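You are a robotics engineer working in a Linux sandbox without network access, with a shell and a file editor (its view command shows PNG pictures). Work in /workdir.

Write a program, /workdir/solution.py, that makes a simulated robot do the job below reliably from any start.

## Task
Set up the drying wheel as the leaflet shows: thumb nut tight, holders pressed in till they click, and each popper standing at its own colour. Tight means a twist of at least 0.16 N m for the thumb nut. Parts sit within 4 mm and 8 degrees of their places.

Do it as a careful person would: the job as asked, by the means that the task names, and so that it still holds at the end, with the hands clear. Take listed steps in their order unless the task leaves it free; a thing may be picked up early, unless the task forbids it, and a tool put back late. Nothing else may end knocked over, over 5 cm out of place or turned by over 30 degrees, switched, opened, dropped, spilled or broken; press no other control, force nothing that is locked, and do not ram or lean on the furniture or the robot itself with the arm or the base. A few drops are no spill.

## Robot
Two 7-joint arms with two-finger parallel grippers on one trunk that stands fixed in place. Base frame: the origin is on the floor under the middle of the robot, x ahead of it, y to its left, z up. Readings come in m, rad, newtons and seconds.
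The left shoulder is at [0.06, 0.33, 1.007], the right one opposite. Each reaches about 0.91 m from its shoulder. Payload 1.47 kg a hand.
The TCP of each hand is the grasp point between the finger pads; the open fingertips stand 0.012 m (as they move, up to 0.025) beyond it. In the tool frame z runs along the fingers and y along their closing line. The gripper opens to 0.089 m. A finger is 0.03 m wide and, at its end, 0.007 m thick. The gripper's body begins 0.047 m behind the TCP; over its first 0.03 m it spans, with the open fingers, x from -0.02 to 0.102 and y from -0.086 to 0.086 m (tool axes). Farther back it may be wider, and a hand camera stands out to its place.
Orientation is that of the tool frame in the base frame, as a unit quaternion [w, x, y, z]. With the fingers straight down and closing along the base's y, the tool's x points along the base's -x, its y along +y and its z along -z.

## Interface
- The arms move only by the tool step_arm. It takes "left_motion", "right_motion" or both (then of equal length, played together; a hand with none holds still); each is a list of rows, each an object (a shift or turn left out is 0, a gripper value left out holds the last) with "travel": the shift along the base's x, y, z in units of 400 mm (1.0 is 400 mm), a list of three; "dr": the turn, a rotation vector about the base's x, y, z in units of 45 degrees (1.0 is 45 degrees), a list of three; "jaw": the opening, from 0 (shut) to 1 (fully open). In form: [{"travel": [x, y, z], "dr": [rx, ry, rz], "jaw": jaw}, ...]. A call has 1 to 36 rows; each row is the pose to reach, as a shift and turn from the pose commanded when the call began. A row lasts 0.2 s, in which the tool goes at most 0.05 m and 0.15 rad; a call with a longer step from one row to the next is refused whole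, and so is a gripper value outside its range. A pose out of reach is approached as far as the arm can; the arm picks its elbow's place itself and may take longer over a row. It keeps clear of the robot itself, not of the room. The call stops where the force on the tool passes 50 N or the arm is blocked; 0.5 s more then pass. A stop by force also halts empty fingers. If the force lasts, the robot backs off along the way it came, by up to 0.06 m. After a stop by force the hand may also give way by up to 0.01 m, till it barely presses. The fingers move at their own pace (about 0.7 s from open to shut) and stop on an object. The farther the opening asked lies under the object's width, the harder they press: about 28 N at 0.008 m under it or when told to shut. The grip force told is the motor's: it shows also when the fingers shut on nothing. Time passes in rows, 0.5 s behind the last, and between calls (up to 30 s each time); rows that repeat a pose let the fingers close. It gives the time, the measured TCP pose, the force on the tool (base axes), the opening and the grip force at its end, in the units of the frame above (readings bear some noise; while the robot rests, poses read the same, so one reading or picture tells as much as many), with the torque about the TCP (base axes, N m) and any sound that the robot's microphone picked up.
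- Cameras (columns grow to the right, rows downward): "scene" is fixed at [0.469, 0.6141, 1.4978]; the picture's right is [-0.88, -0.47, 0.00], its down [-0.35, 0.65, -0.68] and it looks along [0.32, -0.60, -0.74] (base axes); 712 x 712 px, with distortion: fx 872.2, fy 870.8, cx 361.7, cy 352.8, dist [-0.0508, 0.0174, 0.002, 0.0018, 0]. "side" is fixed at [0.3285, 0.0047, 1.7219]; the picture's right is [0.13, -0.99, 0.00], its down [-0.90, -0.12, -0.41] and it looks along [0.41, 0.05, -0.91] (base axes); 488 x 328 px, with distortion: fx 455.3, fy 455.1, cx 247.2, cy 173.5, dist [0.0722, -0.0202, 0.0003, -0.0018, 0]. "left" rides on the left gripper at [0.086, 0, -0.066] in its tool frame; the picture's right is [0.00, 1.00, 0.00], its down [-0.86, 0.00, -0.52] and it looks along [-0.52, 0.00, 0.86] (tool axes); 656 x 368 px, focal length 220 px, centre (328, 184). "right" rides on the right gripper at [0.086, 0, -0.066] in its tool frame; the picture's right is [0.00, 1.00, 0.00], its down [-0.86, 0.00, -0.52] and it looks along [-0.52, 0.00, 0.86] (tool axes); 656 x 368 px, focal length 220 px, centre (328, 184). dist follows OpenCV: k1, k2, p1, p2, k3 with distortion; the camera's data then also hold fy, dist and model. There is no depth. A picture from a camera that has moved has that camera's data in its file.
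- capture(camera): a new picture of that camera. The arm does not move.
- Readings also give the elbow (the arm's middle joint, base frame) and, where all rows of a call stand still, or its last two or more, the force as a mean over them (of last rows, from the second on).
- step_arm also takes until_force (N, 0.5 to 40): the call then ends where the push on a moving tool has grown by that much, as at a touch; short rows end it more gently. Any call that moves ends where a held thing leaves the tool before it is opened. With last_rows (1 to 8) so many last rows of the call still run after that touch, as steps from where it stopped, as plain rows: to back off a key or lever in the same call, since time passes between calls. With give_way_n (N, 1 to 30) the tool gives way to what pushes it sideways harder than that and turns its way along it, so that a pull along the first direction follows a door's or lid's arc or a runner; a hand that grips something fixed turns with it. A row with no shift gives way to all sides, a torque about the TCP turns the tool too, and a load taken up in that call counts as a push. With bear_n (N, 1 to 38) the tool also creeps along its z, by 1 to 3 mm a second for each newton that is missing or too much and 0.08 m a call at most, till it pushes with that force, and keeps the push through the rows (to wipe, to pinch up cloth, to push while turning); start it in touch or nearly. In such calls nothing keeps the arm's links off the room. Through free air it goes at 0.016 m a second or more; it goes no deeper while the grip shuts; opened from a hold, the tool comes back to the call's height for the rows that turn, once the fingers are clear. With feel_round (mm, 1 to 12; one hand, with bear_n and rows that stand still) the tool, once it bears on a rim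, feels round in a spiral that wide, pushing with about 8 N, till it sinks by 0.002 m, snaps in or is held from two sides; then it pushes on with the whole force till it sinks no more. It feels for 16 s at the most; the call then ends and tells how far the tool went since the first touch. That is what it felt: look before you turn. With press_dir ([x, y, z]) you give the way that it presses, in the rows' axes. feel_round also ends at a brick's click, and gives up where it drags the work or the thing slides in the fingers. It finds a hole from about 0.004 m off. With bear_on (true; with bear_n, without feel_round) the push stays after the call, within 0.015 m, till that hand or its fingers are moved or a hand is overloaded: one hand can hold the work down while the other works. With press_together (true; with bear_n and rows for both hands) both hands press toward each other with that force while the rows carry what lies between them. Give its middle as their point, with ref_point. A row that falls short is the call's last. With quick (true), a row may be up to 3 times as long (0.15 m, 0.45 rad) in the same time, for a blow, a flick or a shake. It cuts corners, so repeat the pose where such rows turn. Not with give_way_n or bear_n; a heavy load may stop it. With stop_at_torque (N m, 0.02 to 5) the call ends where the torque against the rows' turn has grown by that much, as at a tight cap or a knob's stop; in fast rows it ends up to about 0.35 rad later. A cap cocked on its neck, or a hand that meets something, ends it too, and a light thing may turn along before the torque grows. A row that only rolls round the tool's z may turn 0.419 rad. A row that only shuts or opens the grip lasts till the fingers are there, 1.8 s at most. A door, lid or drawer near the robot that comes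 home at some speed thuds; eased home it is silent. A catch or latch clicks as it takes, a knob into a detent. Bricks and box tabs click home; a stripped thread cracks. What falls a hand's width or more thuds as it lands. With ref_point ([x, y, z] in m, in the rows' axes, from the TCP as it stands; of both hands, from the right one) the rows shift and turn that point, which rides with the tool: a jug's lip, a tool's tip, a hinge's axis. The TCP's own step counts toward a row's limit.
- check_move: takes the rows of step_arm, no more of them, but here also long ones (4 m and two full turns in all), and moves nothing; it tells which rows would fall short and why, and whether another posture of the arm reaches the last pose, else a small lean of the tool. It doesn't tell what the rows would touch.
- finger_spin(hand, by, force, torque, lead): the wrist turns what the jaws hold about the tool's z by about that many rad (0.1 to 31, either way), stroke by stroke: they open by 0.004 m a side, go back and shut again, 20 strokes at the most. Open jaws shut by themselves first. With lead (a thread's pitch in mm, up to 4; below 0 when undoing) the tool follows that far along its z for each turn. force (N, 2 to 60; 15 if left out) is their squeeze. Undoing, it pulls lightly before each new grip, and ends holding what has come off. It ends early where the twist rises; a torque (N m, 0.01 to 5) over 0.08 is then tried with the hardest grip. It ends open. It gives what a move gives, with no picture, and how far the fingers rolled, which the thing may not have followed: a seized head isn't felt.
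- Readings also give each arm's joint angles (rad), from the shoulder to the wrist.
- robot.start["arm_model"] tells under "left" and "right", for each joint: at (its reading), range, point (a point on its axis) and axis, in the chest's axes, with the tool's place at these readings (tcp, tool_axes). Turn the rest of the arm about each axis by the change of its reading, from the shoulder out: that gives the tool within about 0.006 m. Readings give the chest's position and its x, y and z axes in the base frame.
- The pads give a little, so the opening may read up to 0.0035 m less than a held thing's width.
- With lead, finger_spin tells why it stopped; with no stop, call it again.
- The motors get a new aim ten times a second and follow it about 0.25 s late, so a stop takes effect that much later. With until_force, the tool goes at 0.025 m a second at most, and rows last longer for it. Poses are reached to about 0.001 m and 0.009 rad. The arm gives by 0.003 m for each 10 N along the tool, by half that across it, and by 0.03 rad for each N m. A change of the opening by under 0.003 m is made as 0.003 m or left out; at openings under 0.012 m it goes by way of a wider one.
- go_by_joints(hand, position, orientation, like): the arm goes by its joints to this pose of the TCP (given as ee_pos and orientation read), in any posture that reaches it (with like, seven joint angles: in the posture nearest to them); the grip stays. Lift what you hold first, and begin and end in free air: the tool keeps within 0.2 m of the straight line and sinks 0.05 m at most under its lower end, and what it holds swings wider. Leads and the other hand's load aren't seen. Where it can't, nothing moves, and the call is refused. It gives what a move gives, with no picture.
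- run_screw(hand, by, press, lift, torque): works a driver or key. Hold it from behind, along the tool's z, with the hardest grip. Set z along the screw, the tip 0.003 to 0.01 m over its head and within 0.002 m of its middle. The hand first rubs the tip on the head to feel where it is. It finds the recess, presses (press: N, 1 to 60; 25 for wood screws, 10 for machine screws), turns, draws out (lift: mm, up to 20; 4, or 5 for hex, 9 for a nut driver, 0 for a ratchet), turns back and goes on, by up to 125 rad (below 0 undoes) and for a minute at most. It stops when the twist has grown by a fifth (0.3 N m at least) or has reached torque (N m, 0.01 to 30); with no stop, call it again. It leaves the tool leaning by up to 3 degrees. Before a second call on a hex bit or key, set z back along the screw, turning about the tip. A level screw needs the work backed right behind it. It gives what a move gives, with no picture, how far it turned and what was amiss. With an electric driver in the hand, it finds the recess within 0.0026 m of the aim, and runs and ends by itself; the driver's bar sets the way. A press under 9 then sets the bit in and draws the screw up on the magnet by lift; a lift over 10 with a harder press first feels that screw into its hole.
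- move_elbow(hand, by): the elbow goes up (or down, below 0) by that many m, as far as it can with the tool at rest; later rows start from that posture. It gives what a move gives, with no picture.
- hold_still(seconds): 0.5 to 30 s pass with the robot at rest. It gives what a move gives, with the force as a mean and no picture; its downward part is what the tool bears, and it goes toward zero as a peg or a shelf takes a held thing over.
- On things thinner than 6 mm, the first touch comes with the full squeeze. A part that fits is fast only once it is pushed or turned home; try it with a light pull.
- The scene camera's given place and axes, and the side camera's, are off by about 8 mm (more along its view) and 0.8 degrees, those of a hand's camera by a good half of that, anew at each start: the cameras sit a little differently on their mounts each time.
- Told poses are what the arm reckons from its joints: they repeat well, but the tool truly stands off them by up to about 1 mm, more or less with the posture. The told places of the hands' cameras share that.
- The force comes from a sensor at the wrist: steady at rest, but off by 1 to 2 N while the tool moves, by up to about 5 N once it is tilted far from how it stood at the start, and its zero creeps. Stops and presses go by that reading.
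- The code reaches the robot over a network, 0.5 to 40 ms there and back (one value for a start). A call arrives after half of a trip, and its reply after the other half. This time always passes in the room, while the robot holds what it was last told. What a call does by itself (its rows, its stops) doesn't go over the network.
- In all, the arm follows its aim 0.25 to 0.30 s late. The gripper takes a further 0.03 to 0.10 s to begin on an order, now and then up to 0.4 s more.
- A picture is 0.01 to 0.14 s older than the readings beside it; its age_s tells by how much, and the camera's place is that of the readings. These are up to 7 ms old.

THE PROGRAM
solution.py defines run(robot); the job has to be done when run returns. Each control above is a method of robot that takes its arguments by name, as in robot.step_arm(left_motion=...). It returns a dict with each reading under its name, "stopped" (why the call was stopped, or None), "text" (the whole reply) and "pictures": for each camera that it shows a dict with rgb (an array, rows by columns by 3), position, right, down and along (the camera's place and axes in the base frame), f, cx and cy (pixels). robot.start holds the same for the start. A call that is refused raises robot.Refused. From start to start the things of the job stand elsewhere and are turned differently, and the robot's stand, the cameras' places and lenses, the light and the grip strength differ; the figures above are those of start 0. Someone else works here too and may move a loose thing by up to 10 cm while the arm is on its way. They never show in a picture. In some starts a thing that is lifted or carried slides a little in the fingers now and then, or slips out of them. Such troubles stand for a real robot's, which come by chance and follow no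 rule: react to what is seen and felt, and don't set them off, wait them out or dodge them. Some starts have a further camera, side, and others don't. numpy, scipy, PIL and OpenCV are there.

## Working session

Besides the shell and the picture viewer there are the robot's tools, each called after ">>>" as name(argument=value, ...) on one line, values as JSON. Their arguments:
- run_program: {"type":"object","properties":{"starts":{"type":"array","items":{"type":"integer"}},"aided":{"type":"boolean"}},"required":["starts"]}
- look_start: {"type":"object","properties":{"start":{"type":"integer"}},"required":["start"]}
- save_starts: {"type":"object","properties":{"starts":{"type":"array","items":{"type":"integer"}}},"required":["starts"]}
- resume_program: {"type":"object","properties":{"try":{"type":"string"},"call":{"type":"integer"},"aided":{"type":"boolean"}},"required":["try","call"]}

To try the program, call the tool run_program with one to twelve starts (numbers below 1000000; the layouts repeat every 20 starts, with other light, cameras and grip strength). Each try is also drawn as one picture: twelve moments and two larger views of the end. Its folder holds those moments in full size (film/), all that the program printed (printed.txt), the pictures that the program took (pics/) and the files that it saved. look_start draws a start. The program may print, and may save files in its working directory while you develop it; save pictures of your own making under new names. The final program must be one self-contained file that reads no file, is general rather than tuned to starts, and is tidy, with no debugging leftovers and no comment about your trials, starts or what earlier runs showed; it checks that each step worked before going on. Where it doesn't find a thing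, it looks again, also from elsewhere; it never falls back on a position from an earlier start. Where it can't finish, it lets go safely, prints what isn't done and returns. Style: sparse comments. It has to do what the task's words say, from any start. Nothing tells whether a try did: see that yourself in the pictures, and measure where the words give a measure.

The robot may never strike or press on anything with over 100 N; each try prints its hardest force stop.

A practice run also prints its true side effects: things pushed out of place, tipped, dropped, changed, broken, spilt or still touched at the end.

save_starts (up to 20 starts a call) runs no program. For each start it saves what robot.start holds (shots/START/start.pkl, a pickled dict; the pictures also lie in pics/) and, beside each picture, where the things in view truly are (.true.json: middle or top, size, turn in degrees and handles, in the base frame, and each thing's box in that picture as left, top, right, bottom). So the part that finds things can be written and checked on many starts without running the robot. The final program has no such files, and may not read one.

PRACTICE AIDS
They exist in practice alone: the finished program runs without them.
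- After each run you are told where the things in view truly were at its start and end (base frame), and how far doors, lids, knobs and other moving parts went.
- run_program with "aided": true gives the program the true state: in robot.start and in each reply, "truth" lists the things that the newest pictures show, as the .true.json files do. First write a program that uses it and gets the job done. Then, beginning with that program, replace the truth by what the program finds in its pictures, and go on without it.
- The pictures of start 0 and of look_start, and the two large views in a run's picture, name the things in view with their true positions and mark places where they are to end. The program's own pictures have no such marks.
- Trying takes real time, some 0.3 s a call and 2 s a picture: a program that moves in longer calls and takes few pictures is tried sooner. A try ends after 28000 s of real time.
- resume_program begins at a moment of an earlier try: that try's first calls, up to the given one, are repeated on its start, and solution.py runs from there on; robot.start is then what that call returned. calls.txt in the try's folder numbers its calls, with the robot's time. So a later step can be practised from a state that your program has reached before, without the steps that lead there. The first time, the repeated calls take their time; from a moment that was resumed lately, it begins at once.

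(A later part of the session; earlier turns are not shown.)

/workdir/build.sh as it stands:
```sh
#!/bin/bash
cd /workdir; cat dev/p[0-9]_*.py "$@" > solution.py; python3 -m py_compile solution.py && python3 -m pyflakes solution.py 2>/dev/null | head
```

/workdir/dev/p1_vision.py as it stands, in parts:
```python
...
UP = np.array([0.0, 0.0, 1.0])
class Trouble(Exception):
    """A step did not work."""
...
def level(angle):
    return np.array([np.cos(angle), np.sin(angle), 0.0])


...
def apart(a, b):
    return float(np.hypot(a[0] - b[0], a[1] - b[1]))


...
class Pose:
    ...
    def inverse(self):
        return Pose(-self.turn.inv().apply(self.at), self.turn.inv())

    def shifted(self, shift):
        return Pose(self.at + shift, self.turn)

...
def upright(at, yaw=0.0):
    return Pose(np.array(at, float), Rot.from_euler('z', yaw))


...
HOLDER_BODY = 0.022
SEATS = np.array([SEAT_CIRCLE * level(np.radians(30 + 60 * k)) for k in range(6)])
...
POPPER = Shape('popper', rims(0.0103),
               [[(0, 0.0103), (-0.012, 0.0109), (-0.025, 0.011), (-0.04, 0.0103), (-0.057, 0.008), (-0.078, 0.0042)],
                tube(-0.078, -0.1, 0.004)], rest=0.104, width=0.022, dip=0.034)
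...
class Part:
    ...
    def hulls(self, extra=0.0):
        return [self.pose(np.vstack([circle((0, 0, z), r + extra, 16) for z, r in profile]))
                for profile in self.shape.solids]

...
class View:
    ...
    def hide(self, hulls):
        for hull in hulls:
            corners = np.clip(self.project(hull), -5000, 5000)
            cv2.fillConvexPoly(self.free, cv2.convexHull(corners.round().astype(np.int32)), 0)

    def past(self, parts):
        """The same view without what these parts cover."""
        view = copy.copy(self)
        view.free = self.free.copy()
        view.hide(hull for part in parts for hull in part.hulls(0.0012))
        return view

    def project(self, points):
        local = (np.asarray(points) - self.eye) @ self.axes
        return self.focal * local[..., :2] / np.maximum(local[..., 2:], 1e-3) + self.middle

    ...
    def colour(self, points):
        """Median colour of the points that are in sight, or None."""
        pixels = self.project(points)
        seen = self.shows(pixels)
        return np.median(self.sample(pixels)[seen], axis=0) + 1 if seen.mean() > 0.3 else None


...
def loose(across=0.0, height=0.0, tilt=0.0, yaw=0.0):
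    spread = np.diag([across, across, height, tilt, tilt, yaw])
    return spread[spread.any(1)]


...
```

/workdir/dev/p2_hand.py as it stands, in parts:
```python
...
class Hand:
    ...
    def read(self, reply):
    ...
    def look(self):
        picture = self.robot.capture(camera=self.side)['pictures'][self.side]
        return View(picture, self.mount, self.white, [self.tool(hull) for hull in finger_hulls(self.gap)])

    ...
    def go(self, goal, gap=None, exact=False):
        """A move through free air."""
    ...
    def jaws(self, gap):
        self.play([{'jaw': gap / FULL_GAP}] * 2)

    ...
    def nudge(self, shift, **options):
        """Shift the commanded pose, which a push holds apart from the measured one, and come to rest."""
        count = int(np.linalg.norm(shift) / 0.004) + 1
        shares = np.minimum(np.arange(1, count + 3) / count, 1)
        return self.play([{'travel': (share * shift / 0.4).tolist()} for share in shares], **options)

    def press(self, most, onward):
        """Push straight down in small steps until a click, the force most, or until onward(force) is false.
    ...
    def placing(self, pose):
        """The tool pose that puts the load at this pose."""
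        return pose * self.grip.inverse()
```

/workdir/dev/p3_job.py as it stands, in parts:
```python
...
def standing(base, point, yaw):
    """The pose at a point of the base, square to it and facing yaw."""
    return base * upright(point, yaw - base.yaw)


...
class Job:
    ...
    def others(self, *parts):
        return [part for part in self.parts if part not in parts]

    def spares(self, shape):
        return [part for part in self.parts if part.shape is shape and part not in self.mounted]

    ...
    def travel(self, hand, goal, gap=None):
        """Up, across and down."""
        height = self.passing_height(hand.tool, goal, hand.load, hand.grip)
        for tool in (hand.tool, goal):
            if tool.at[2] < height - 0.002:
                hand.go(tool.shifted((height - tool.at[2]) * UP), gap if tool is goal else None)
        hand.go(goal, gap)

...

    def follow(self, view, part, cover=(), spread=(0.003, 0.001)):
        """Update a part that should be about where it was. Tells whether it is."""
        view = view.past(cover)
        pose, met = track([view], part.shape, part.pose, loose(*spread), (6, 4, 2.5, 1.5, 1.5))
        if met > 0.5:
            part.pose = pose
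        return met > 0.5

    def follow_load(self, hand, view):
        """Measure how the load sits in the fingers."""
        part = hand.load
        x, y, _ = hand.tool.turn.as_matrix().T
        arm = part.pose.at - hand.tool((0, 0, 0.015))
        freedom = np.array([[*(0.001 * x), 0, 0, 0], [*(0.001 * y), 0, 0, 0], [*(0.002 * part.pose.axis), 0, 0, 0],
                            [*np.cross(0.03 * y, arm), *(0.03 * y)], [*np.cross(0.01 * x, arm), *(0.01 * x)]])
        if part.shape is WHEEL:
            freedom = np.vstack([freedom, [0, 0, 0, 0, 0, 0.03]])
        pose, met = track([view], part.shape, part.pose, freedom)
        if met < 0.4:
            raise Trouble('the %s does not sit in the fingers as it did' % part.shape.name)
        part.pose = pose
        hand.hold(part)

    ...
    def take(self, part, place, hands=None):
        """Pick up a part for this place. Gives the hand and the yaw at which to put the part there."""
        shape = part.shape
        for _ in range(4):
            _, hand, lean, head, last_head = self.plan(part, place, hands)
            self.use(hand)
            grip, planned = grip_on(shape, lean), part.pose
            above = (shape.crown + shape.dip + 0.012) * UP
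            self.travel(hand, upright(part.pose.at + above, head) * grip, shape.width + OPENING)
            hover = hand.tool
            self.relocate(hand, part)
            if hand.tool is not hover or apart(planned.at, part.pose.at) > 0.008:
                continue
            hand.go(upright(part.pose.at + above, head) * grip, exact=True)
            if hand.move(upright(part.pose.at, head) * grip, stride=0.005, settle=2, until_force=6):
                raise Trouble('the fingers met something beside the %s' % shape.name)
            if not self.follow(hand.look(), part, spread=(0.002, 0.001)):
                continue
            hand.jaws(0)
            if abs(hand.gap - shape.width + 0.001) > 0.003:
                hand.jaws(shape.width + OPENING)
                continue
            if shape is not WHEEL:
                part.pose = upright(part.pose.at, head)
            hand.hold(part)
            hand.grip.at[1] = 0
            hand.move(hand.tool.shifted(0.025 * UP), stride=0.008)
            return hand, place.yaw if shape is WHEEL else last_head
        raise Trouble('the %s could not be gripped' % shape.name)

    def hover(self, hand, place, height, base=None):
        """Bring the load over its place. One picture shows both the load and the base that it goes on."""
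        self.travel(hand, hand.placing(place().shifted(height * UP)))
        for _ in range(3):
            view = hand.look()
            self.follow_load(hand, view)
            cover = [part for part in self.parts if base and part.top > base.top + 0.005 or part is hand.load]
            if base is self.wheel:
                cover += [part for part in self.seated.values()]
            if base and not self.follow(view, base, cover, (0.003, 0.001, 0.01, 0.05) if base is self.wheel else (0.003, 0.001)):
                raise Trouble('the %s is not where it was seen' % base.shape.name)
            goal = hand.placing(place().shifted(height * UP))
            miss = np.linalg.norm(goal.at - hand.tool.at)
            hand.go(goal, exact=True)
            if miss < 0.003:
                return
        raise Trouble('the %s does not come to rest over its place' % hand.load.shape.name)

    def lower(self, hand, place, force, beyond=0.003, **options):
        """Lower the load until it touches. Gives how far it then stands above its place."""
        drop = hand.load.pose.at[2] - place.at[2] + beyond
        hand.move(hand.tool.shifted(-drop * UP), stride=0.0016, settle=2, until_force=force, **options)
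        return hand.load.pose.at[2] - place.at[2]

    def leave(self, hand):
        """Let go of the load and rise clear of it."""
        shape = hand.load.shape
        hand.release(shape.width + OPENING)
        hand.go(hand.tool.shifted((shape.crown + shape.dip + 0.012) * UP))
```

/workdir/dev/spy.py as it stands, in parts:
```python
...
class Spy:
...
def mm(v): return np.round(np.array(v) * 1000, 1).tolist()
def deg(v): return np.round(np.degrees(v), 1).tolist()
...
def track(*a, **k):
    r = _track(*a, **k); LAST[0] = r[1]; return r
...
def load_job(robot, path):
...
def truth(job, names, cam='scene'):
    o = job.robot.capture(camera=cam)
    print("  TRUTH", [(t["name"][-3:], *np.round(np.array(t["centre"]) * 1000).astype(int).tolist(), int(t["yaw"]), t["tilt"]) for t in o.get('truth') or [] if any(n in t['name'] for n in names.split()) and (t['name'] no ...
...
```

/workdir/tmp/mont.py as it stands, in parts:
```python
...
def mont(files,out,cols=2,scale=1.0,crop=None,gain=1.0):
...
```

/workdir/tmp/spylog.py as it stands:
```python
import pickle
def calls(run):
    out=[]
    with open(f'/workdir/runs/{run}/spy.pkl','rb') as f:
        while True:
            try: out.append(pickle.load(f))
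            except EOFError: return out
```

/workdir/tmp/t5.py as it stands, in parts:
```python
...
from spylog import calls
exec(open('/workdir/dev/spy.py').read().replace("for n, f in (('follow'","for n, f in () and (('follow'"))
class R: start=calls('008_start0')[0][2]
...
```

View /workdir/tmp/a.png

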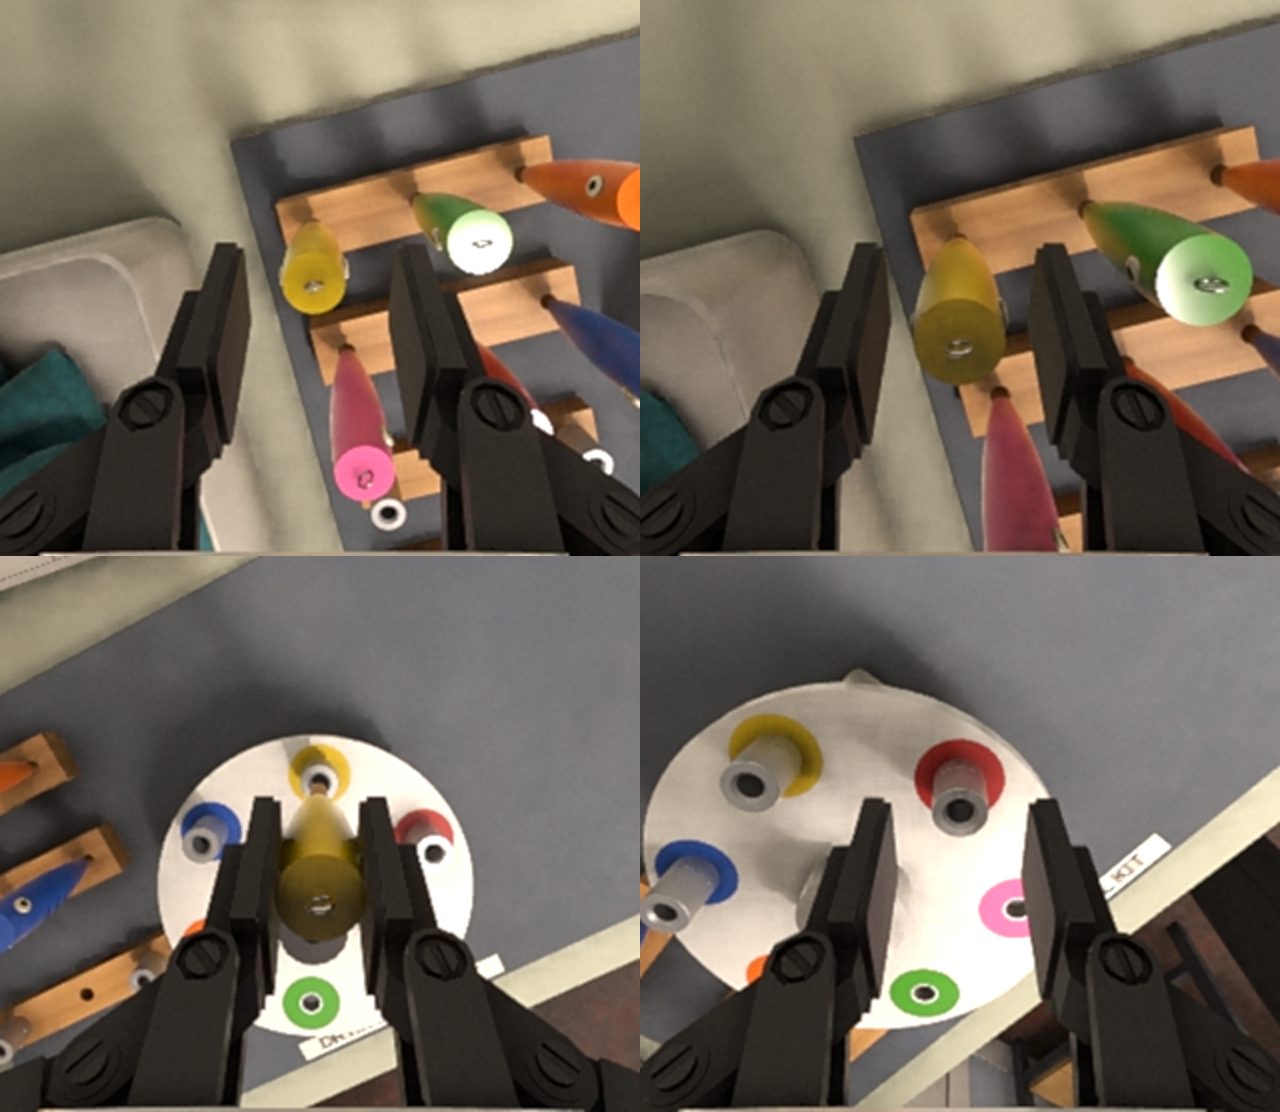

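```bash
cd /workdir; python3 - <<'E'
s=open('dev/p1_vision.py').read()
a=s.index("    def past("); b=s.index("    def project(")
s=s[:a]+'''    def past(self, parts, height):
        """The same view without what these parts cover where they rise above this height."""
        view = copy.copy(self)
        view.free = self.free.copy()
        view.hide(hull for part in parts for hull in part.hulls(0.001) if hull[:, 2].max() > height + 0.004)
        return view

'''+s[b:]
open('dev/p1_vision.py','w').write(s)
s=open('dev/p3_job.py').read()
a=s.index("    def follow("); b=s.index("    def follow_load(")
s=s[:a]+'''    def follow(self, view, part, spread=(0.003, 0.0005)):
        """Update a part that should be about where it was. Tells whether it is."""
        view = view.past(self.others(part), part.pose.at[2])
        pose, met = track([view], part.shape, part.pose, loose(*spread), (6, 4, 2.5, 1.5, 1.5))
        if met < 0.5:
            return False
        if part is self.wheel:
            for rider in [*self.seated.values(), *self.standing.values()]:
                rider.pose = pose * part.pose.inverse() * rider.pose
        part.pose = pose
        return True

    def follow_wheel(self, view):
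        if not self.follow(view, self.wheel, (0.002, 0.001, 0.01, 0.06)):
            raise Trouble('the wheel is not where it was seen')

'''+s[b:]
a=s.index("    def hover("); b=s.index("    def lower(")
s=s[:a]+'''    def hover(self, hand, place, height, follow_base, aside=0.0):
        """Bring the load over its place. One picture shows both the load and the base that it goes on."""
        def over(shift=0.0):
            return hand.placing(place().shifted(height * UP - shift * level(place().yaw)))

        self.travel(hand, over(aside))
        for _ in range(3):
            view = hand.look()
            self.follow_load(hand, view)
            follow_base(view)
            if np.linalg.norm(over(aside).at - hand.tool.at) < 0.003:
                return hand.go(over(), exact=True)
            hand.go(over(aside))
        raise Trouble('the %s does not come to rest over its place' % hand.load.shape.name)

'''+s[b:]
s=s.replace("spread=(0.002, 0.001))","(0.002, 0.0005))")
open('dev/p3_job.py','w').write(s)
s=open('dev/spy.py').read()
open('dev/spy.py','w').write(s)
E
cat > dev/exp2.py <<'E'
def mine(job, hand, name):
    t = job.robot.capture(camera=hand.side)['truth']; p = hand.load.pose
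    c = p((0, 0, -0.015 if name == 'der' else -0.047))
    print('   in hand', mm(c), deg(p.tilt), [(*np.round(np.array(x['centre']) * 1000).astype(int).tolist(), x['tilt']) for x in t if x['name'][-3:] == name and apart(x['centre'], c) < 0.02])
def run(robot):
    robot.start = {**pickle.load(open('/workdir/shots/0/start.pkl', 'rb')), **robot.hold_still(seconds=0.5)}
    job = load_job(Spy(robot), '/workdir/runs/014_start0/d.job')
    hand = job.busy
    for k in list(job.seated):
        print('=== popper', k)
        holder = job.seated[k]; holder.pose = standing(job.wheel.pose, SEATS[k] + HOLDER_BODY * UP, 0)
        place = lambda yaw=0: upright(holder.pose.at + 0.08 * UP, yaw)
        popper = min(job.spares(POPPER), key=lambda p: np.linalg.norm(np.log(p.colour / p.colour.sum()) - np.log(job.ring_colours[k] / job.ring_colours[k].sum())))
        hand, yaw = job.take(popper, place(), [hand])
        job.hover(hand, lambda: place(yaw), 0.020 + 0.010, lambda v: (job.follow_wheel(v), job.follow(v, holder, (0.001, 0.0003))), 0.012)
        mine(job, hand, 'per')
        r = job.lower(hand, place(yaw), 2.5, 0.01)
        mine(job, hand, 'per')
        job.leave(hand); job.mounted += [popper]; job.standing[k] = popper
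        job.follow(hand.look(), popper, (0.003, 0.003, 0.03))
        truth(job, 'wheel popper')
E
./build.sh dev/spy.py dev/exp2.py; sed -n 219,223p runs/014_start0/calls.txt; wc -l runs/014_start0/calls.txt
```

```text
219 435.3 s step_arm
220 435.3 s capture
221 435.4 s capture
222 436.5 s step_arm
223 439.1 s step_arm
235 runs/014_start0/calls.txt
```

>>> resume_program(try="014_start0", call=221, aided=true)

```text
start 0: the program ran to its end; ended at 519 s after 70 calls; force stops 0; side effects: none; picture: runs/015_start0/film.png
truly, at the start (base frame, m): turner motor middle [0.676, 0.025, 0.801], turned -90.0 degrees; drying wheel middle [0.756, -0.155, 0.761], turned -150.0 degrees; clamp collar middle [0.596, -0.11, 0.753], turned -90.0 degrees; popper middle [0.741, 0.215, 0.806], turned 60.0 degrees; popper middle [0.811, 0.27, 0.806], turned 85.0 degrees; popper middle [0.741, 0.16, 0.806], turned 110.0 degrees; popper middle [0.811, 0.16, 0.806], turned 60.0 degrees; popper middle [0.811, 0.215, 0.806], turned 85.0 degrees; popper middle [0.741, 0.27, 0.806], turned 110.0 degrees; thumb nut middle [0.596, -0.185, 0.757], turned -90.0 degrees; lure holder middle [0.656, 0.27, 0.768], turned -90.0 degrees; lure holder middle [0.656, 0.215, 0.768], turned -90.0 degrees; lure holder middle [0.656, 0.16, 0.768], turned -90.0 degrees; lure holder middle [0.586, 0.27, 0.768], turned -90.0 degrees; lure holder middle [0.586, 0.215, 0.768], turned -90.0 degrees; lure holder middle [0.586, 0.16, 0.768], turned -90.0 degrees
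truly, at the end (base frame, m): turner motor middle [0.677, 0.025, 0.801], turned -90.0 degrees; drying wheel middle [0.676, 0.025, 0.823], turned -90.0 degrees; clamp collar middle [0.677, 0.025, 0.839], turned 42.0 degrees; popper middle [0.677, -0.051, 0.85], turned -12.0 degrees; popper middle [0.737, -0.008, 0.879], turned 74.0 degrees; popper middle [0.737, 0.057, 0.88], turned 142.0 degrees; popper middle [0.811, 0.16, 0.806], turned 60.0 degrees; popper middle [0.811, 0.215, 0.806], turned 85.0 degrees; popper middle [0.741, 0.27, 0.806], turned 110.0 degrees; thumb nut middle [0.677, 0.025, 0.851], turned -65.0 degrees; lure holder middle [0.656, 0.27, 0.768], turned -90.0 degrees; lure holder middle [0.733, -0.007, 0.826], turned -92.0 degrees; lure holder middle [0.656, 0.16, 0.768], turned -90.0 degrees; lure holder middle [0.586, 0.27, 0.768], turned -90.0 degrees; lure holder middle [0.733, 0.058, 0.827], turned -71.0 degrees; lure holder middle [0.663, -0.025, 0.828], turned -117.0 degrees
wer -> 4.3
   in hand [733.4, -8.0, 878.3] 0.4 [(733, -8, 879, 0)]
  #22 follow popper False met 0.32 [733.5, -7.7, 925.3] d [0.0, 0.0, 0.0] yaw -27.0 tilt 0.4
  TRUTH [('eel', 676, 25, 823, -90, 0), ('per', 737, -8, 879, 73, 5)]
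=== popper 3
PLAN popper [742.3, 159.2, 852.9] -> [731.7, 57.5, 920.9] cost 0.75 left [16.0, -64.1, -32.1]
  #27 follow popper True met 0.82 [741.3, 159.8, 852.6] d [-1.1, 0.6, -0.3] yaw 0.0 tilt 0.0
  #30 l 471.8 {'until_force': 6} [0.7405, 0.1629, 0.8471] F [0.1, -0.5, -0.5] M [0.05, -0.01, 0.02] gap 0.0396  
  #31 follow popper True met 0.75 [741.4, 159.9, 852.4] d [0.1, 0.2, -0.2] yaw 0.0 tilt 0.0
  #37 load popper met 0.81 d(tool) [-1.2, 0.1, -0.2] rot [-0.3, 1.0, 0.0] gap 0.0219
  #37 follow wheel True met 0.98 [676.4, 24.1, 819.3] d [0.6, -0.3, 0.4] yaw -179.6 tilt 0.2
  #37 follow holder True met 0.62 [732.8, 57.5, 841.2] d [0.3, 0.5, 0.0] yaw -0.2 tilt 0.2
   in hand [732.3, 56.8, 904.7] 0.5 [(732, 58, 905, 1)]
  #41 l 485.6 {'until_force': 2.5} [0.7315, 0.0584, 0.9214] F [-0.1, -0.7, 0.2] M [0.08, -0.06, 0.02] gap 0.0219 TOUCH 19 
  lower -> 5.0
   in hand [733.0, 57.3, 879.2] 0.4 [(733, 58, 880, 1)]
  #45 follow popper True met 0.55 [735.7, 59.1, 927.5] d [2.4, 2.0, 1.3] yaw -32.4 tilt 0.8
  TRUTH [('eel', 676, 25, 823, -90, 0), ('per', 737, -8, 879, 74, 5), ('per', 737, 57, 880, 142, 5)]
=== popper 1
PLAN popper [742.3, 214.1, 851.9] -> [676.8, -40.8, 921.6] cost 1.11 left [24.0, 50.4, -31.0]
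  #50 follow popper True met 0.84 [741.2, 214.3, 851.7] d [-1.1, 0.2, -0.2] yaw 0.0 tilt 0.0
  #53 l 499.1 {'until_force': 6} [0.7376, 0.2106, 0.8471] F [0.0, -0.4, -0.1] M [0.06, -0.01, 0.01] gap 0.0396  
  #54 follow popper True met 0.72 [740.8, 214.2, 851.7] d [-0.4, -0.1, -0.0] yaw 0.0 tilt 0.0
  #60 load popper met 0.72 d(tool) [-0.1, -0.5, 0.6] rot [0.0, 0.6, -0.0] gap 0.0216
  #60 follow wheel True met 0.99 [676.4, 24.7, 819.2] d [0.0, 0.7, -0.2] yaw -179.5 tilt 0.4
  #60 follow holder False met 0.35 [677.0, -40.1, 841.6] d [0.0, 0.0, 0.0] yaw 0.1 tilt 0.4
   in hand [676.6, -40.4, 904.5] 0.2 [(677, -41, 906, 1)]
  #64 l 516.3 {'until_force': 2.5} [0.6724, -0.0382, 0.9083] F [-0.5, -0.8, -0.6] M [0.09, -0.1, 0.07] gap 0.0216  
  lower -> -9.5
   in hand [676.7, -40.4, 865.1] 0.2 [(677, -40, 867, 1)]
  #68 follow popper False met 0.39 [676.9, -40.4, 912.1] d [0.0, 0.0, 0.0] yaw -31.1 tilt 0.2
  TRUTH [('eel', 676, 25, 823, -90, 0), ('per', 677, -51, 850, -12, 18), ('per', 737, -8, 879, 74, 5), ('per', 737, 57, 880, 142, 5)]
```

```bash
cd /workdir; python3 - <<'E'
import sys; sys.path.insert(0,'/workdir/tmp')
from spylog import *; from mont import *
import numpy as np
C=calls('015_start0')
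ims=[]
for i,c in enumerate(C):
    if c[0]=='capture':
        t=c[2]['truth']; print(i,c[1]['camera'],[(x['name'][-3:],*np.round(np.array(x['centre'])*1000).astype(int).tolist(),x['tilt']) for x in t if x['name'][-3:]=='der' and x['centre'][1]<0.12])
    elif i>44: o=c[2]; print('   ',i,o['t'],o['left_ee_pos'],o['left_contact_force'],[l for l in o['text'].split('\n') if 'heard' in l])
ims=[C[i][2]['pictures']['left']['rgb'][...,::-1].copy() for i in (37,45,60,68)]
mont(ims,'tmp/a.png',2,scale=1.6,crop=(130,90,530,368),gain=1.2)
E
```

```text
4 left [('der', 733, -7, 826, 1), ('der', 733, 58, 827, 1), ('der', 664, -26, 828, 90)]
8 left [('der', 733, -7, 826, 1), ('der', 733, 58, 827, 1), ('der', 664, -26, 828, 90)]
14 left [('der', 733, -7, 826, 1), ('der', 733, 58, 827, 1), ('der', 664, -26, 828, 90)]
17 left [('der', 733, -7, 826, 1), ('der', 733, 58, 827, 1), ('der', 664, -26, 828, 90)]
19 left [('der', 733, -7, 826, 2), ('der', 733, 58, 827, 2), ('der', 664, -26, 828, 89)]
22 left [('der', 733, -7, 826, 1), ('der', 733, 58, 827, 1), ('der', 664, -26, 828, 90)]
23 scene [('der', 733, -7, 826, 1), ('der', 733, 58, 827, 1), ('der', 664, -26, 828, 90)]
27 left [('der', 733, -7, 826, 1), ('der', 733, 58, 827, 1), ('der', 664, -26, 828, 90)]
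31 left [('der', 733, -7, 826, 1), ('der', 733, 58, 827, 1), ('der', 664, -26, 828, 90)]
37 left [('der', 733, -7, 826, 1), ('der', 733, 58, 827, 1), ('der', 664, -26, 828, 90)]
40 left [('der', 733, -7, 826, 1), ('der', 733, 58, 827, 1), ('der', 664, -26, 828, 90)]
42 left [('der', 733, -7, 826, 2), ('der', 733, 58, 827, 2), ('der', 664, -26, 828, 89)]
45 left [('der', 733, -7, 826, 1), ('der', 733, 58, 827, 1), ('der', 664, -26, 828, 90)]
46 scene [('der', 733, -7, 826, 1), ('der', 733, 58, 827, 1), ('der', 664, -26, 828, 90)]
    47 489.2 [0.7311, 0.058, 0.9729] [-0.3, -0.6, -0.6] []
    48 492.4 [0.7388, 0.2107, 0.9731] [-0.3, -0.5, -0.4] []
    49 493.8 [0.7399, 0.2103, 0.8914] [0.0, -0.5, -0.3] []
50 left [('der', 733, -7, 826, 1), ('der', 733, 58, 827, 1), ('der', 664, -26, 828, 90)]
    51 495.1 [0.7375, 0.2103, 0.8929] [-0.2, -0.6, -0.3] []
    52 496.1 [0.7384, 0.2107, 0.8927] [-0.2, -0.5, -0.5] []
    53 499.1 [0.7376, 0.2106, 0.8471] [0.0, -0.4, -0.1] []
54 left [('der', 733, -7, 826, 1), ('der', 733, 58, 827, 1), ('der', 664, -26, 828, 90)]
    55 500.4 [0.7377, 0.2106, 0.8473] [-0.1, -0.3, 0.3] []
    56 501.8 [0.7379, 0.2108, 0.8718] [-0.2, -0.5, -0.6] []
    57 503.6 [0.7376, 0.2108, 1.0387] [-0.2, -0.4, -0.4] []
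    58 506.6 [0.6626, -0.0326, 1.0383] [-0.7, -0.8, -0.7] []
    59 508.0 [0.663, -0.0313, 0.9461] [-0.6, -0.6, -0.8] []
60 left [('der', 733, -7, 826, 1), ('der', 733, 58, 827, 1), ('der', 664, -26, 828, 90)]
    61 509.2 [0.6723, -0.0382, 0.9477] [-0.6, -0.7, -0.6] []
    62 510.2 [0.6723, -0.0382, 0.9477] [-0.5, -0.7, -0.6] []
63 left [('der', 733, -7, 826, 1), ('der', 733, 58, 827, 1), ('der', 664, -26, 828, 90)]
    64 516.3 [0.6724, -0.0382, 0.9083] [-0.5, -0.8, -0.6] []
65 left [('der', 733, -7, 826, 1), ('der', 733, 58, 827, 1), ('der', 664, -26, 828, 90)]
    66 517.5 [0.6724, -0.0382, 0.9083] [-0.4, -0.8, -0.5] []
    67 518.7 [0.6723, -0.0379, 0.9541] [-0.5, -0.6, -0.4] []
68 left [('der', 733, -7, 826, 1), ('der', 733, 58, 827, 1), ('der', 663, -25, 828, 90)]
69 scene [('der', 733, -7, 826, 1), ('der', 733, 58, 827, 1), ('der', 663, -25, 828, 90)]
```

View /workdir/tmp/a.png

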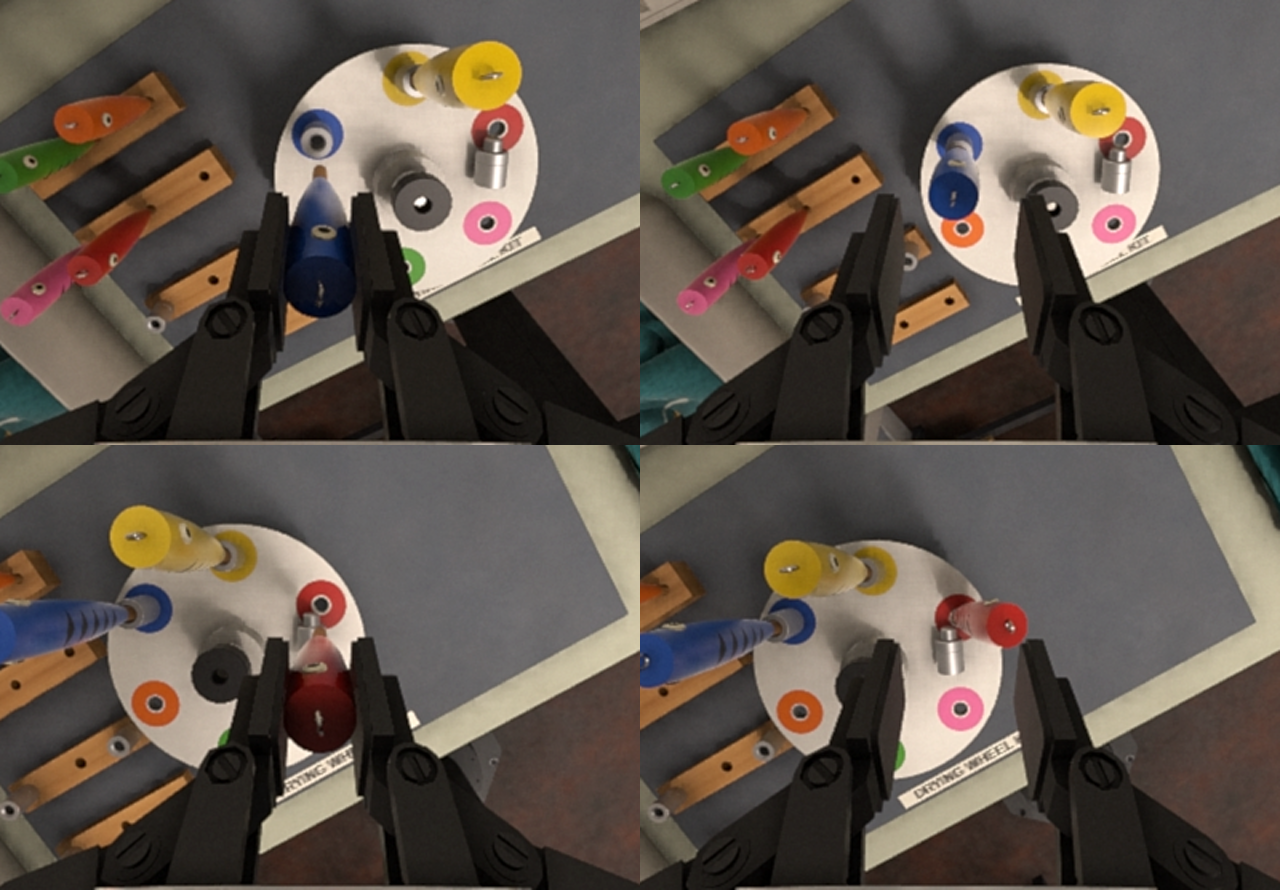

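```bash
cd /workdir; cat > dev/exp2.py <<'E'
def mine(job, hand, c, tag):
    t = job.robot.capture(camera=hand.side)['truth']
    print('   ', tag, [(x['name'][-3:], *np.round(np.array(x['centre']) * 1000).astype(int).tolist(), x['tilt']) for x in t if x['name'][-3:] in ('per', 'der') and apart(x['centre'], c) < 0.02 or x['name'][-3:] == 'eel'])
def run(robot):
    robot.start = {**pickle.load(open('/workdir/shots/0/start.pkl', 'rb')), **robot.hold_still(seconds=0.5)}
    job = load_job(Spy(robot), '/workdir/runs/014_start0/d.job')
    hand = job.busy
    for k in list(job.seated)[:2]:
        print('=== popper', k)
        holder = job.seated[k]; holder.pose = standing(job.wheel.pose, SEATS[k] + HOLDER_BODY * UP, 0)
        place = lambda yaw=0: upright(holder.pose.at + 0.085 * UP, yaw)
        popper = min(job.spares(POPPER), key=lambda p: np.linalg.norm(np.log(p.colour / p.colour.sum()) - np.log(job.ring_colours[k] / job.ring_colours[k].sum())))
        hand, yaw = job.take(popper, place(), [hand])
        job.hover(hand, lambda: place(yaw), 0.015 + 0.010, lambda v: (job.follow_wheel(v), job.follow(v, holder, (0.001, 0.0003))), 0.012)
        r = job.lower(hand, place(yaw), 2.5, 0.005)
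        c = holder.pose.at; home = hand.tool
        mine(job, hand, c, 'held')
        for how in ('plain', 'pressed', 'inward', 'above', 'hard'):
            if how == 'pressed': hand.nudge(-0.003 * UP)
            if how == 'inward': hand.nudge(-0.002 * SEATS[k] / 0.065 @ job.wheel.pose.turn.as_matrix().T)
            if how == 'above': hand.nudge(0.001 * UP)
            if how == 'hard':
                rest = hand.force; print('click', hand.press(18, lambda f: print(mm(hand.tool.at - home.at), round(f, 1), end=' ') or True))
            print('  force', hand.force, mm(hand.tool.at - home.at))
            hand.jaws(0.025); mine(job, hand, c, how + ' 25')
            hand.jaws(0.04); job.robot.hold_still(seconds=2); mine(job, hand, c, how + ' 40')
            hand.go(home, exact=True); hand.jaws(0); mine(job, hand, c, 'regripped')
        job.leave(hand); job.mounted += [popper]; job.standing[k] = popper
E
./build.sh dev/spy.py dev/exp2.py
```

```text
(no output)
```

>>> resume_program(try="014_start0", call=221, aided=true)

```text
start 0: the program ran to its end; ended at 601 s after 151 calls; force stops 0; side effects: none; picture: runs/016_start0/film.png
truly, at the start (base frame, m): turner motor middle [0.676, 0.025, 0.801], turned -90.0 degrees; drying wheel middle [0.756, -0.155, 0.761], turned -150.0 degrees; clamp collar middle [0.596, -0.11, 0.753], turned -90.0 degrees; popper middle [0.741, 0.215, 0.806], turned 60.0 degrees; popper middle [0.811, 0.27, 0.806], turned 85.0 degrees; popper middle [0.741, 0.16, 0.806], turned 110.0 degrees; popper middle [0.811, 0.16, 0.806], turned 60.0 degrees; popper middle [0.811, 0.215, 0.806], turned 85.0 degrees; popper middle [0.741, 0.27, 0.806], turned 110.0 degrees; thumb nut middle [0.596, -0.185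, 0.757], turned -90.0 degrees; lure holder middle [0.656, 0.27, 0.768], turned -90.0 degrees; lure holder middle [0.656, 0.215, 0.768], turned -90.0 degrees; lure holder middle [0.656, 0.16, 0.768], turned -90.0 degrees; lure holder middle [0.586, 0.27, 0.768], turned -90.0 degrees; lure holder middle [0.586, 0.215, 0.768], turned -90.0 degrees; lure holder middle [0.586, 0.16, 0.768], turned -90.0 degrees
truly, at the end (base frame, m): turner motor middle [0.677, 0.025, 0.801], turned -90.0 degrees; drying wheel middle [0.676, 0.025, 0.823], turned -88.0 degrees; clamp collar middle [0.677, 0.025, 0.839], turned 44.0 degrees; popper middle [0.741, 0.215, 0.806], turned 60.0 degrees; popper middle [0.737, -0.008, 0.879], turned 79.0 degrees; popper middle [0.731, 0.059, 0.879], turned 147.0 degrees; popper middle [0.811, 0.16, 0.806], turned 60.0 degrees; popper middle [0.811, 0.215, 0.806], turned 85.0 degrees; popper middle [0.741, 0.27, 0.806], turned 110.0 degrees; thumb nut middle [0.677, 0.025, 0.851], turned -65.0 degrees; lure holder middle [0.656, 0.27, 0.768], turned -90.0 degrees; lure holder middle [0.734, -0.005, 0.826], turned -90.0 degrees; lure holder middle [0.656, 0.16, 0.768], turned -90.0 degrees; lure holder middle [0.586, 0.27, 0.768], turned -90.0 degrees; lure holder middle [0.731, 0.06, 0.826], turned -69.0 degrees; lure holder middle [0.666, -0.026, 0.828], turned -117.0 degrees
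.7318, 0.0582, 0.9201] F [-0.1, -0.7, 0.3] M [0.08, -0.09, 0.05] gap 0.0219 TOUCH 20 
  lower -> -0.6
    held [('eel', 676, 26, 823, 1), ('per', 734, 58, 880, 1), ('der', 733, 58, 827, 2)]
  force [-0.1 -0.7  0.3] [0.0, 0.0, 0.0]
    plain 25 [('eel', 676, 25, 823, 0), ('per', 734, 58, 880, 2), ('der', 733, 58, 827, 1)]
  #97 r 546.8 {'seconds': 2} [0.4206, -0.3601, 1.0268] F [-0.1, -1.6, -0.6] M [0.23, -0.01, 0.02] gap 0.06  
    plain 40 [('eel', 676, 25, 823, 0), ('per', 735, 57, 880, 3), ('der', 733, 58, 827, 1)]
    regripped [('eel', 676, 25, 823, 0), ('per', 735, 57, 880, 3), ('der', 733, 58, 827, 1)]
  force [-0.6 -0.5  2.4] [0.1, -0.2, -0.5]
    pressed 25 [('eel', 676, 25, 823, 0), ('per', 735, 57, 880, 3), ('der', 733, 58, 827, 1)]
  #106 r 555.7 {'seconds': 2} [0.4206, -0.3601, 1.0268] F [0.0, -1.5, -0.6] M [0.23, 0.0, 0.02] gap 0.06  
    pressed 40 [('eel', 676, 25, 823, 0), ('per', 736, 58, 880, 3), ('der', 733, 58, 827, 1)]
    regripped [('eel', 676, 25, 823, 0), ('per', 735, 57, 880, 3), ('der', 733, 58, 827, 1)]
  force [ 2.   0.6 -0.3] [-1.3, 0.0, -0.1]
    inward 25 [('eel', 676, 25, 823, 0), ('per', 736, 57, 880, 5), ('der', 732, 58, 827, 1)]
  #116 r 566.0 {'seconds': 2} [0.4206, -0.3601, 1.0268] F [-0.2, -1.6, -0.5] M [0.23, -0.02, 0.02] gap 0.06  
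    inward 40 [('eel', 676, 25, 823, 0), ('per', 736, 57, 880, 5), ('der', 732, 58, 827, 1)]
    regripped [('eel', 676, 25, 823, 0), ('per', 736, 57, 880, 5), ('der', 732, 58, 827, 1)]
  force [-0.2 -0.6 -0.3] [-0.1, -0.4, 1.2]
    above 25 [('eel', 676, 25, 823, 0), ('per', 733, 59, 880, 1), ('der', 732, 58, 827, 1)]
  #126 r 575.9 {'seconds': 2} [0.4206, -0.3601, 1.0268] F [0.0, -1.8, -0.4] M [0.26, 0.0, 0.02] gap 0.06  
    above 40 [('eel', 676, 25, 823, 0), ('per', 732, 59, 880, 1), ('der', 732, 58, 827, 1)]
    regripped [('eel', 676, 25, 823, 0), ('per', 732, 58, 880, 1), ('der', 732, 58, 827, 1)]
[0.3, 0.2, 0.2] 0.0 [-0.1, 0.8, -0.2] 3.2 [-0.5, 0.8, -0.3] 7.0 [-0.4, 0.7, -0.5] 10.0 [-0.4, 0.5, -1.0] 12.1 [-0.4, 0.5, -1.9] 14.8 [-0.2, 0.6, -2.1] 17.6 click False
  force [-0.1 -0.7 -0.3] [0.3, 1.0, -0.9]
    hard 25 [('eel', 676, 25, 823, 0), ('per', 731, 59, 879, 1), ('der', 731, 60, 826, 1)]
  #143 r 595.2 {'seconds': 2} [0.4206, -0.3601, 1.0268] F [0.0, -1.6, -0.4] M [0.23, 0.01, 0.02] gap 0.06  
    hard 40 [('eel', 676, 25, 823, 0), ('per', 731, 59, 879, 1), ('der', 731, 60, 826, 1)]
    regripped [('eel', 676, 25, 823, 0), ('per', 731, 59, 879, 0), ('der', 731, 60, 826, 1)]
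```

```bash
cd /workdir; sed -n '/lower/,/=== popper 3/p' $(ls -d runs/* | tail -1)/printed.txt | grep -v seconds | cut -c1-300 | head -24
```

```text
  lower -> 1.4
    held [('eel', 676, 25, 823, 1), ('per', 733, -8, 879, 0), ('der', 733, -7, 826, 2)]
  force [-0.2 -0.9  0. ] [0.0, 0.0, 0.0]
    plain 25 [('eel', 676, 25, 823, 0), ('per', 736, -9, 879, 3), ('der', 733, -7, 826, 1)]
    plain 40 [('eel', 676, 25, 823, 0), ('per', 736, -9, 879, 3), ('der', 733, -7, 826, 1)]
    regripped [('eel', 676, 25, 823, 0), ('per', 735, -8, 879, 3), ('der', 733, -7, 826, 1)]
  force [-0.8 -0.8  2.1] [-0.3, 0.2, -0.5]
    pressed 25 [('eel', 676, 25, 823, 0), ('per', 737, -10, 879, 5), ('der', 733, -7, 826, 1)]
    pressed 40 [('eel', 676, 25, 823, 0), ('per', 737, -10, 879, 5), ('der', 733, -7, 826, 1)]
    regripped [('eel', 676, 25, 823, 0), ('per', 737, -9, 879, 5), ('der', 733, -7, 826, 1)]
  force [ 1.4 -1.9 -0.7] [-1.3, 0.8, 0.2]
    inward 25 [('eel', 676, 25, 823, 0), ('per', 737, -9, 879, 5), ('der', 733, -7, 826, 1)]
    inward 40 [('eel', 676, 25, 823, 0), ('per', 737, -9, 879, 5), ('der', 733, -7, 826, 1)]
    regripped [('eel', 676, 25, 823, 0), ('per', 736, -9, 879, 5), ('der', 733, -7, 826, 1)]
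  force [-0.3 -0.6 -0.7] [-0.3, -0.3, 1.6]
    above 25 [('eel', 676, 25, 823, 0), ('per', 736, -10, 879, 6), ('der', 733, -7, 826, 1)]
    above 40 [('eel', 676, 25, 823, 0), ('per', 736, -10, 879, 6), ('der', 733, -7, 826, 1)]
    regripped [('eel', 676, 25, 823, 0), ('per', 736, -9, 879, 5), ('der', 733, -7, 826, 1)]
[-0.4, -0.1, 0.5] 0.0 [-0.9, 0.0, -0.3] 3.2 [-1.1, -0.1, -0.4] 5.5 [-1.4, 0.1, -0.6] 8.9 [-1.5, 0.4, -0.8] 11.1 [-1.8, 0.3, -1.0] 13.6 [-1.8, 0.4, -1.3] 17.1 click False
  force [-0.2 -1.2 -0.2] [-1.1, -0.1, 0.5]
    hard 25 [('eel', 676, 26, 823, 0), ('per', 736, -10, 879, 6), ('der', 732, -7, 826, 1)]
    hard 40 [('eel', 676, 26, 823, 0), ('per', 736, -10, 879, 6), ('der', 732, -7, 826, 1)]
    regripped [('eel', 676, 26, 823, 0), ('per', 737, -10, 879, 6), ('der', 732, -7, 826, 1)]
=== popper 3
```

```bash
cd /workdir; ls; ls dev runs; cat build.sh; wc -l dev/*.py
```

```text
__pycache__
build.sh
dev
pics
runs
shots
solution.py
start0
tmp
dev:
__pycache__
base.py
exp1.py
exp2.py
p1_vision.py
p2_hand.py
p3_job.py
spy.py
vis.py

runs:
002_start0
003_start0
004_start0
005_start0
006_start0
007_start1
007_start10
007_start3
007_start5
007_start6
007_start8
008_start0
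009_start0
010_start0
011_start0
012_start0
013_start0
014_start0
015_start0
016_start0
#!/bin/bash
cd /workdir; cat dev/p[0-9]_*.py "$@" > solution.py; python3 -m py_compile solution.py && python3 -m pyflakes solution.py 2>/dev/null | head
   57 dev/base.py
   47 dev/exp1.py
   28 dev/exp2.py
  427 dev/p1_vision.py
  168 dev/p2_hand.py
  357 dev/p3_job.py
   71 dev/spy.py
   57 dev/vis.py
 1212 total
```

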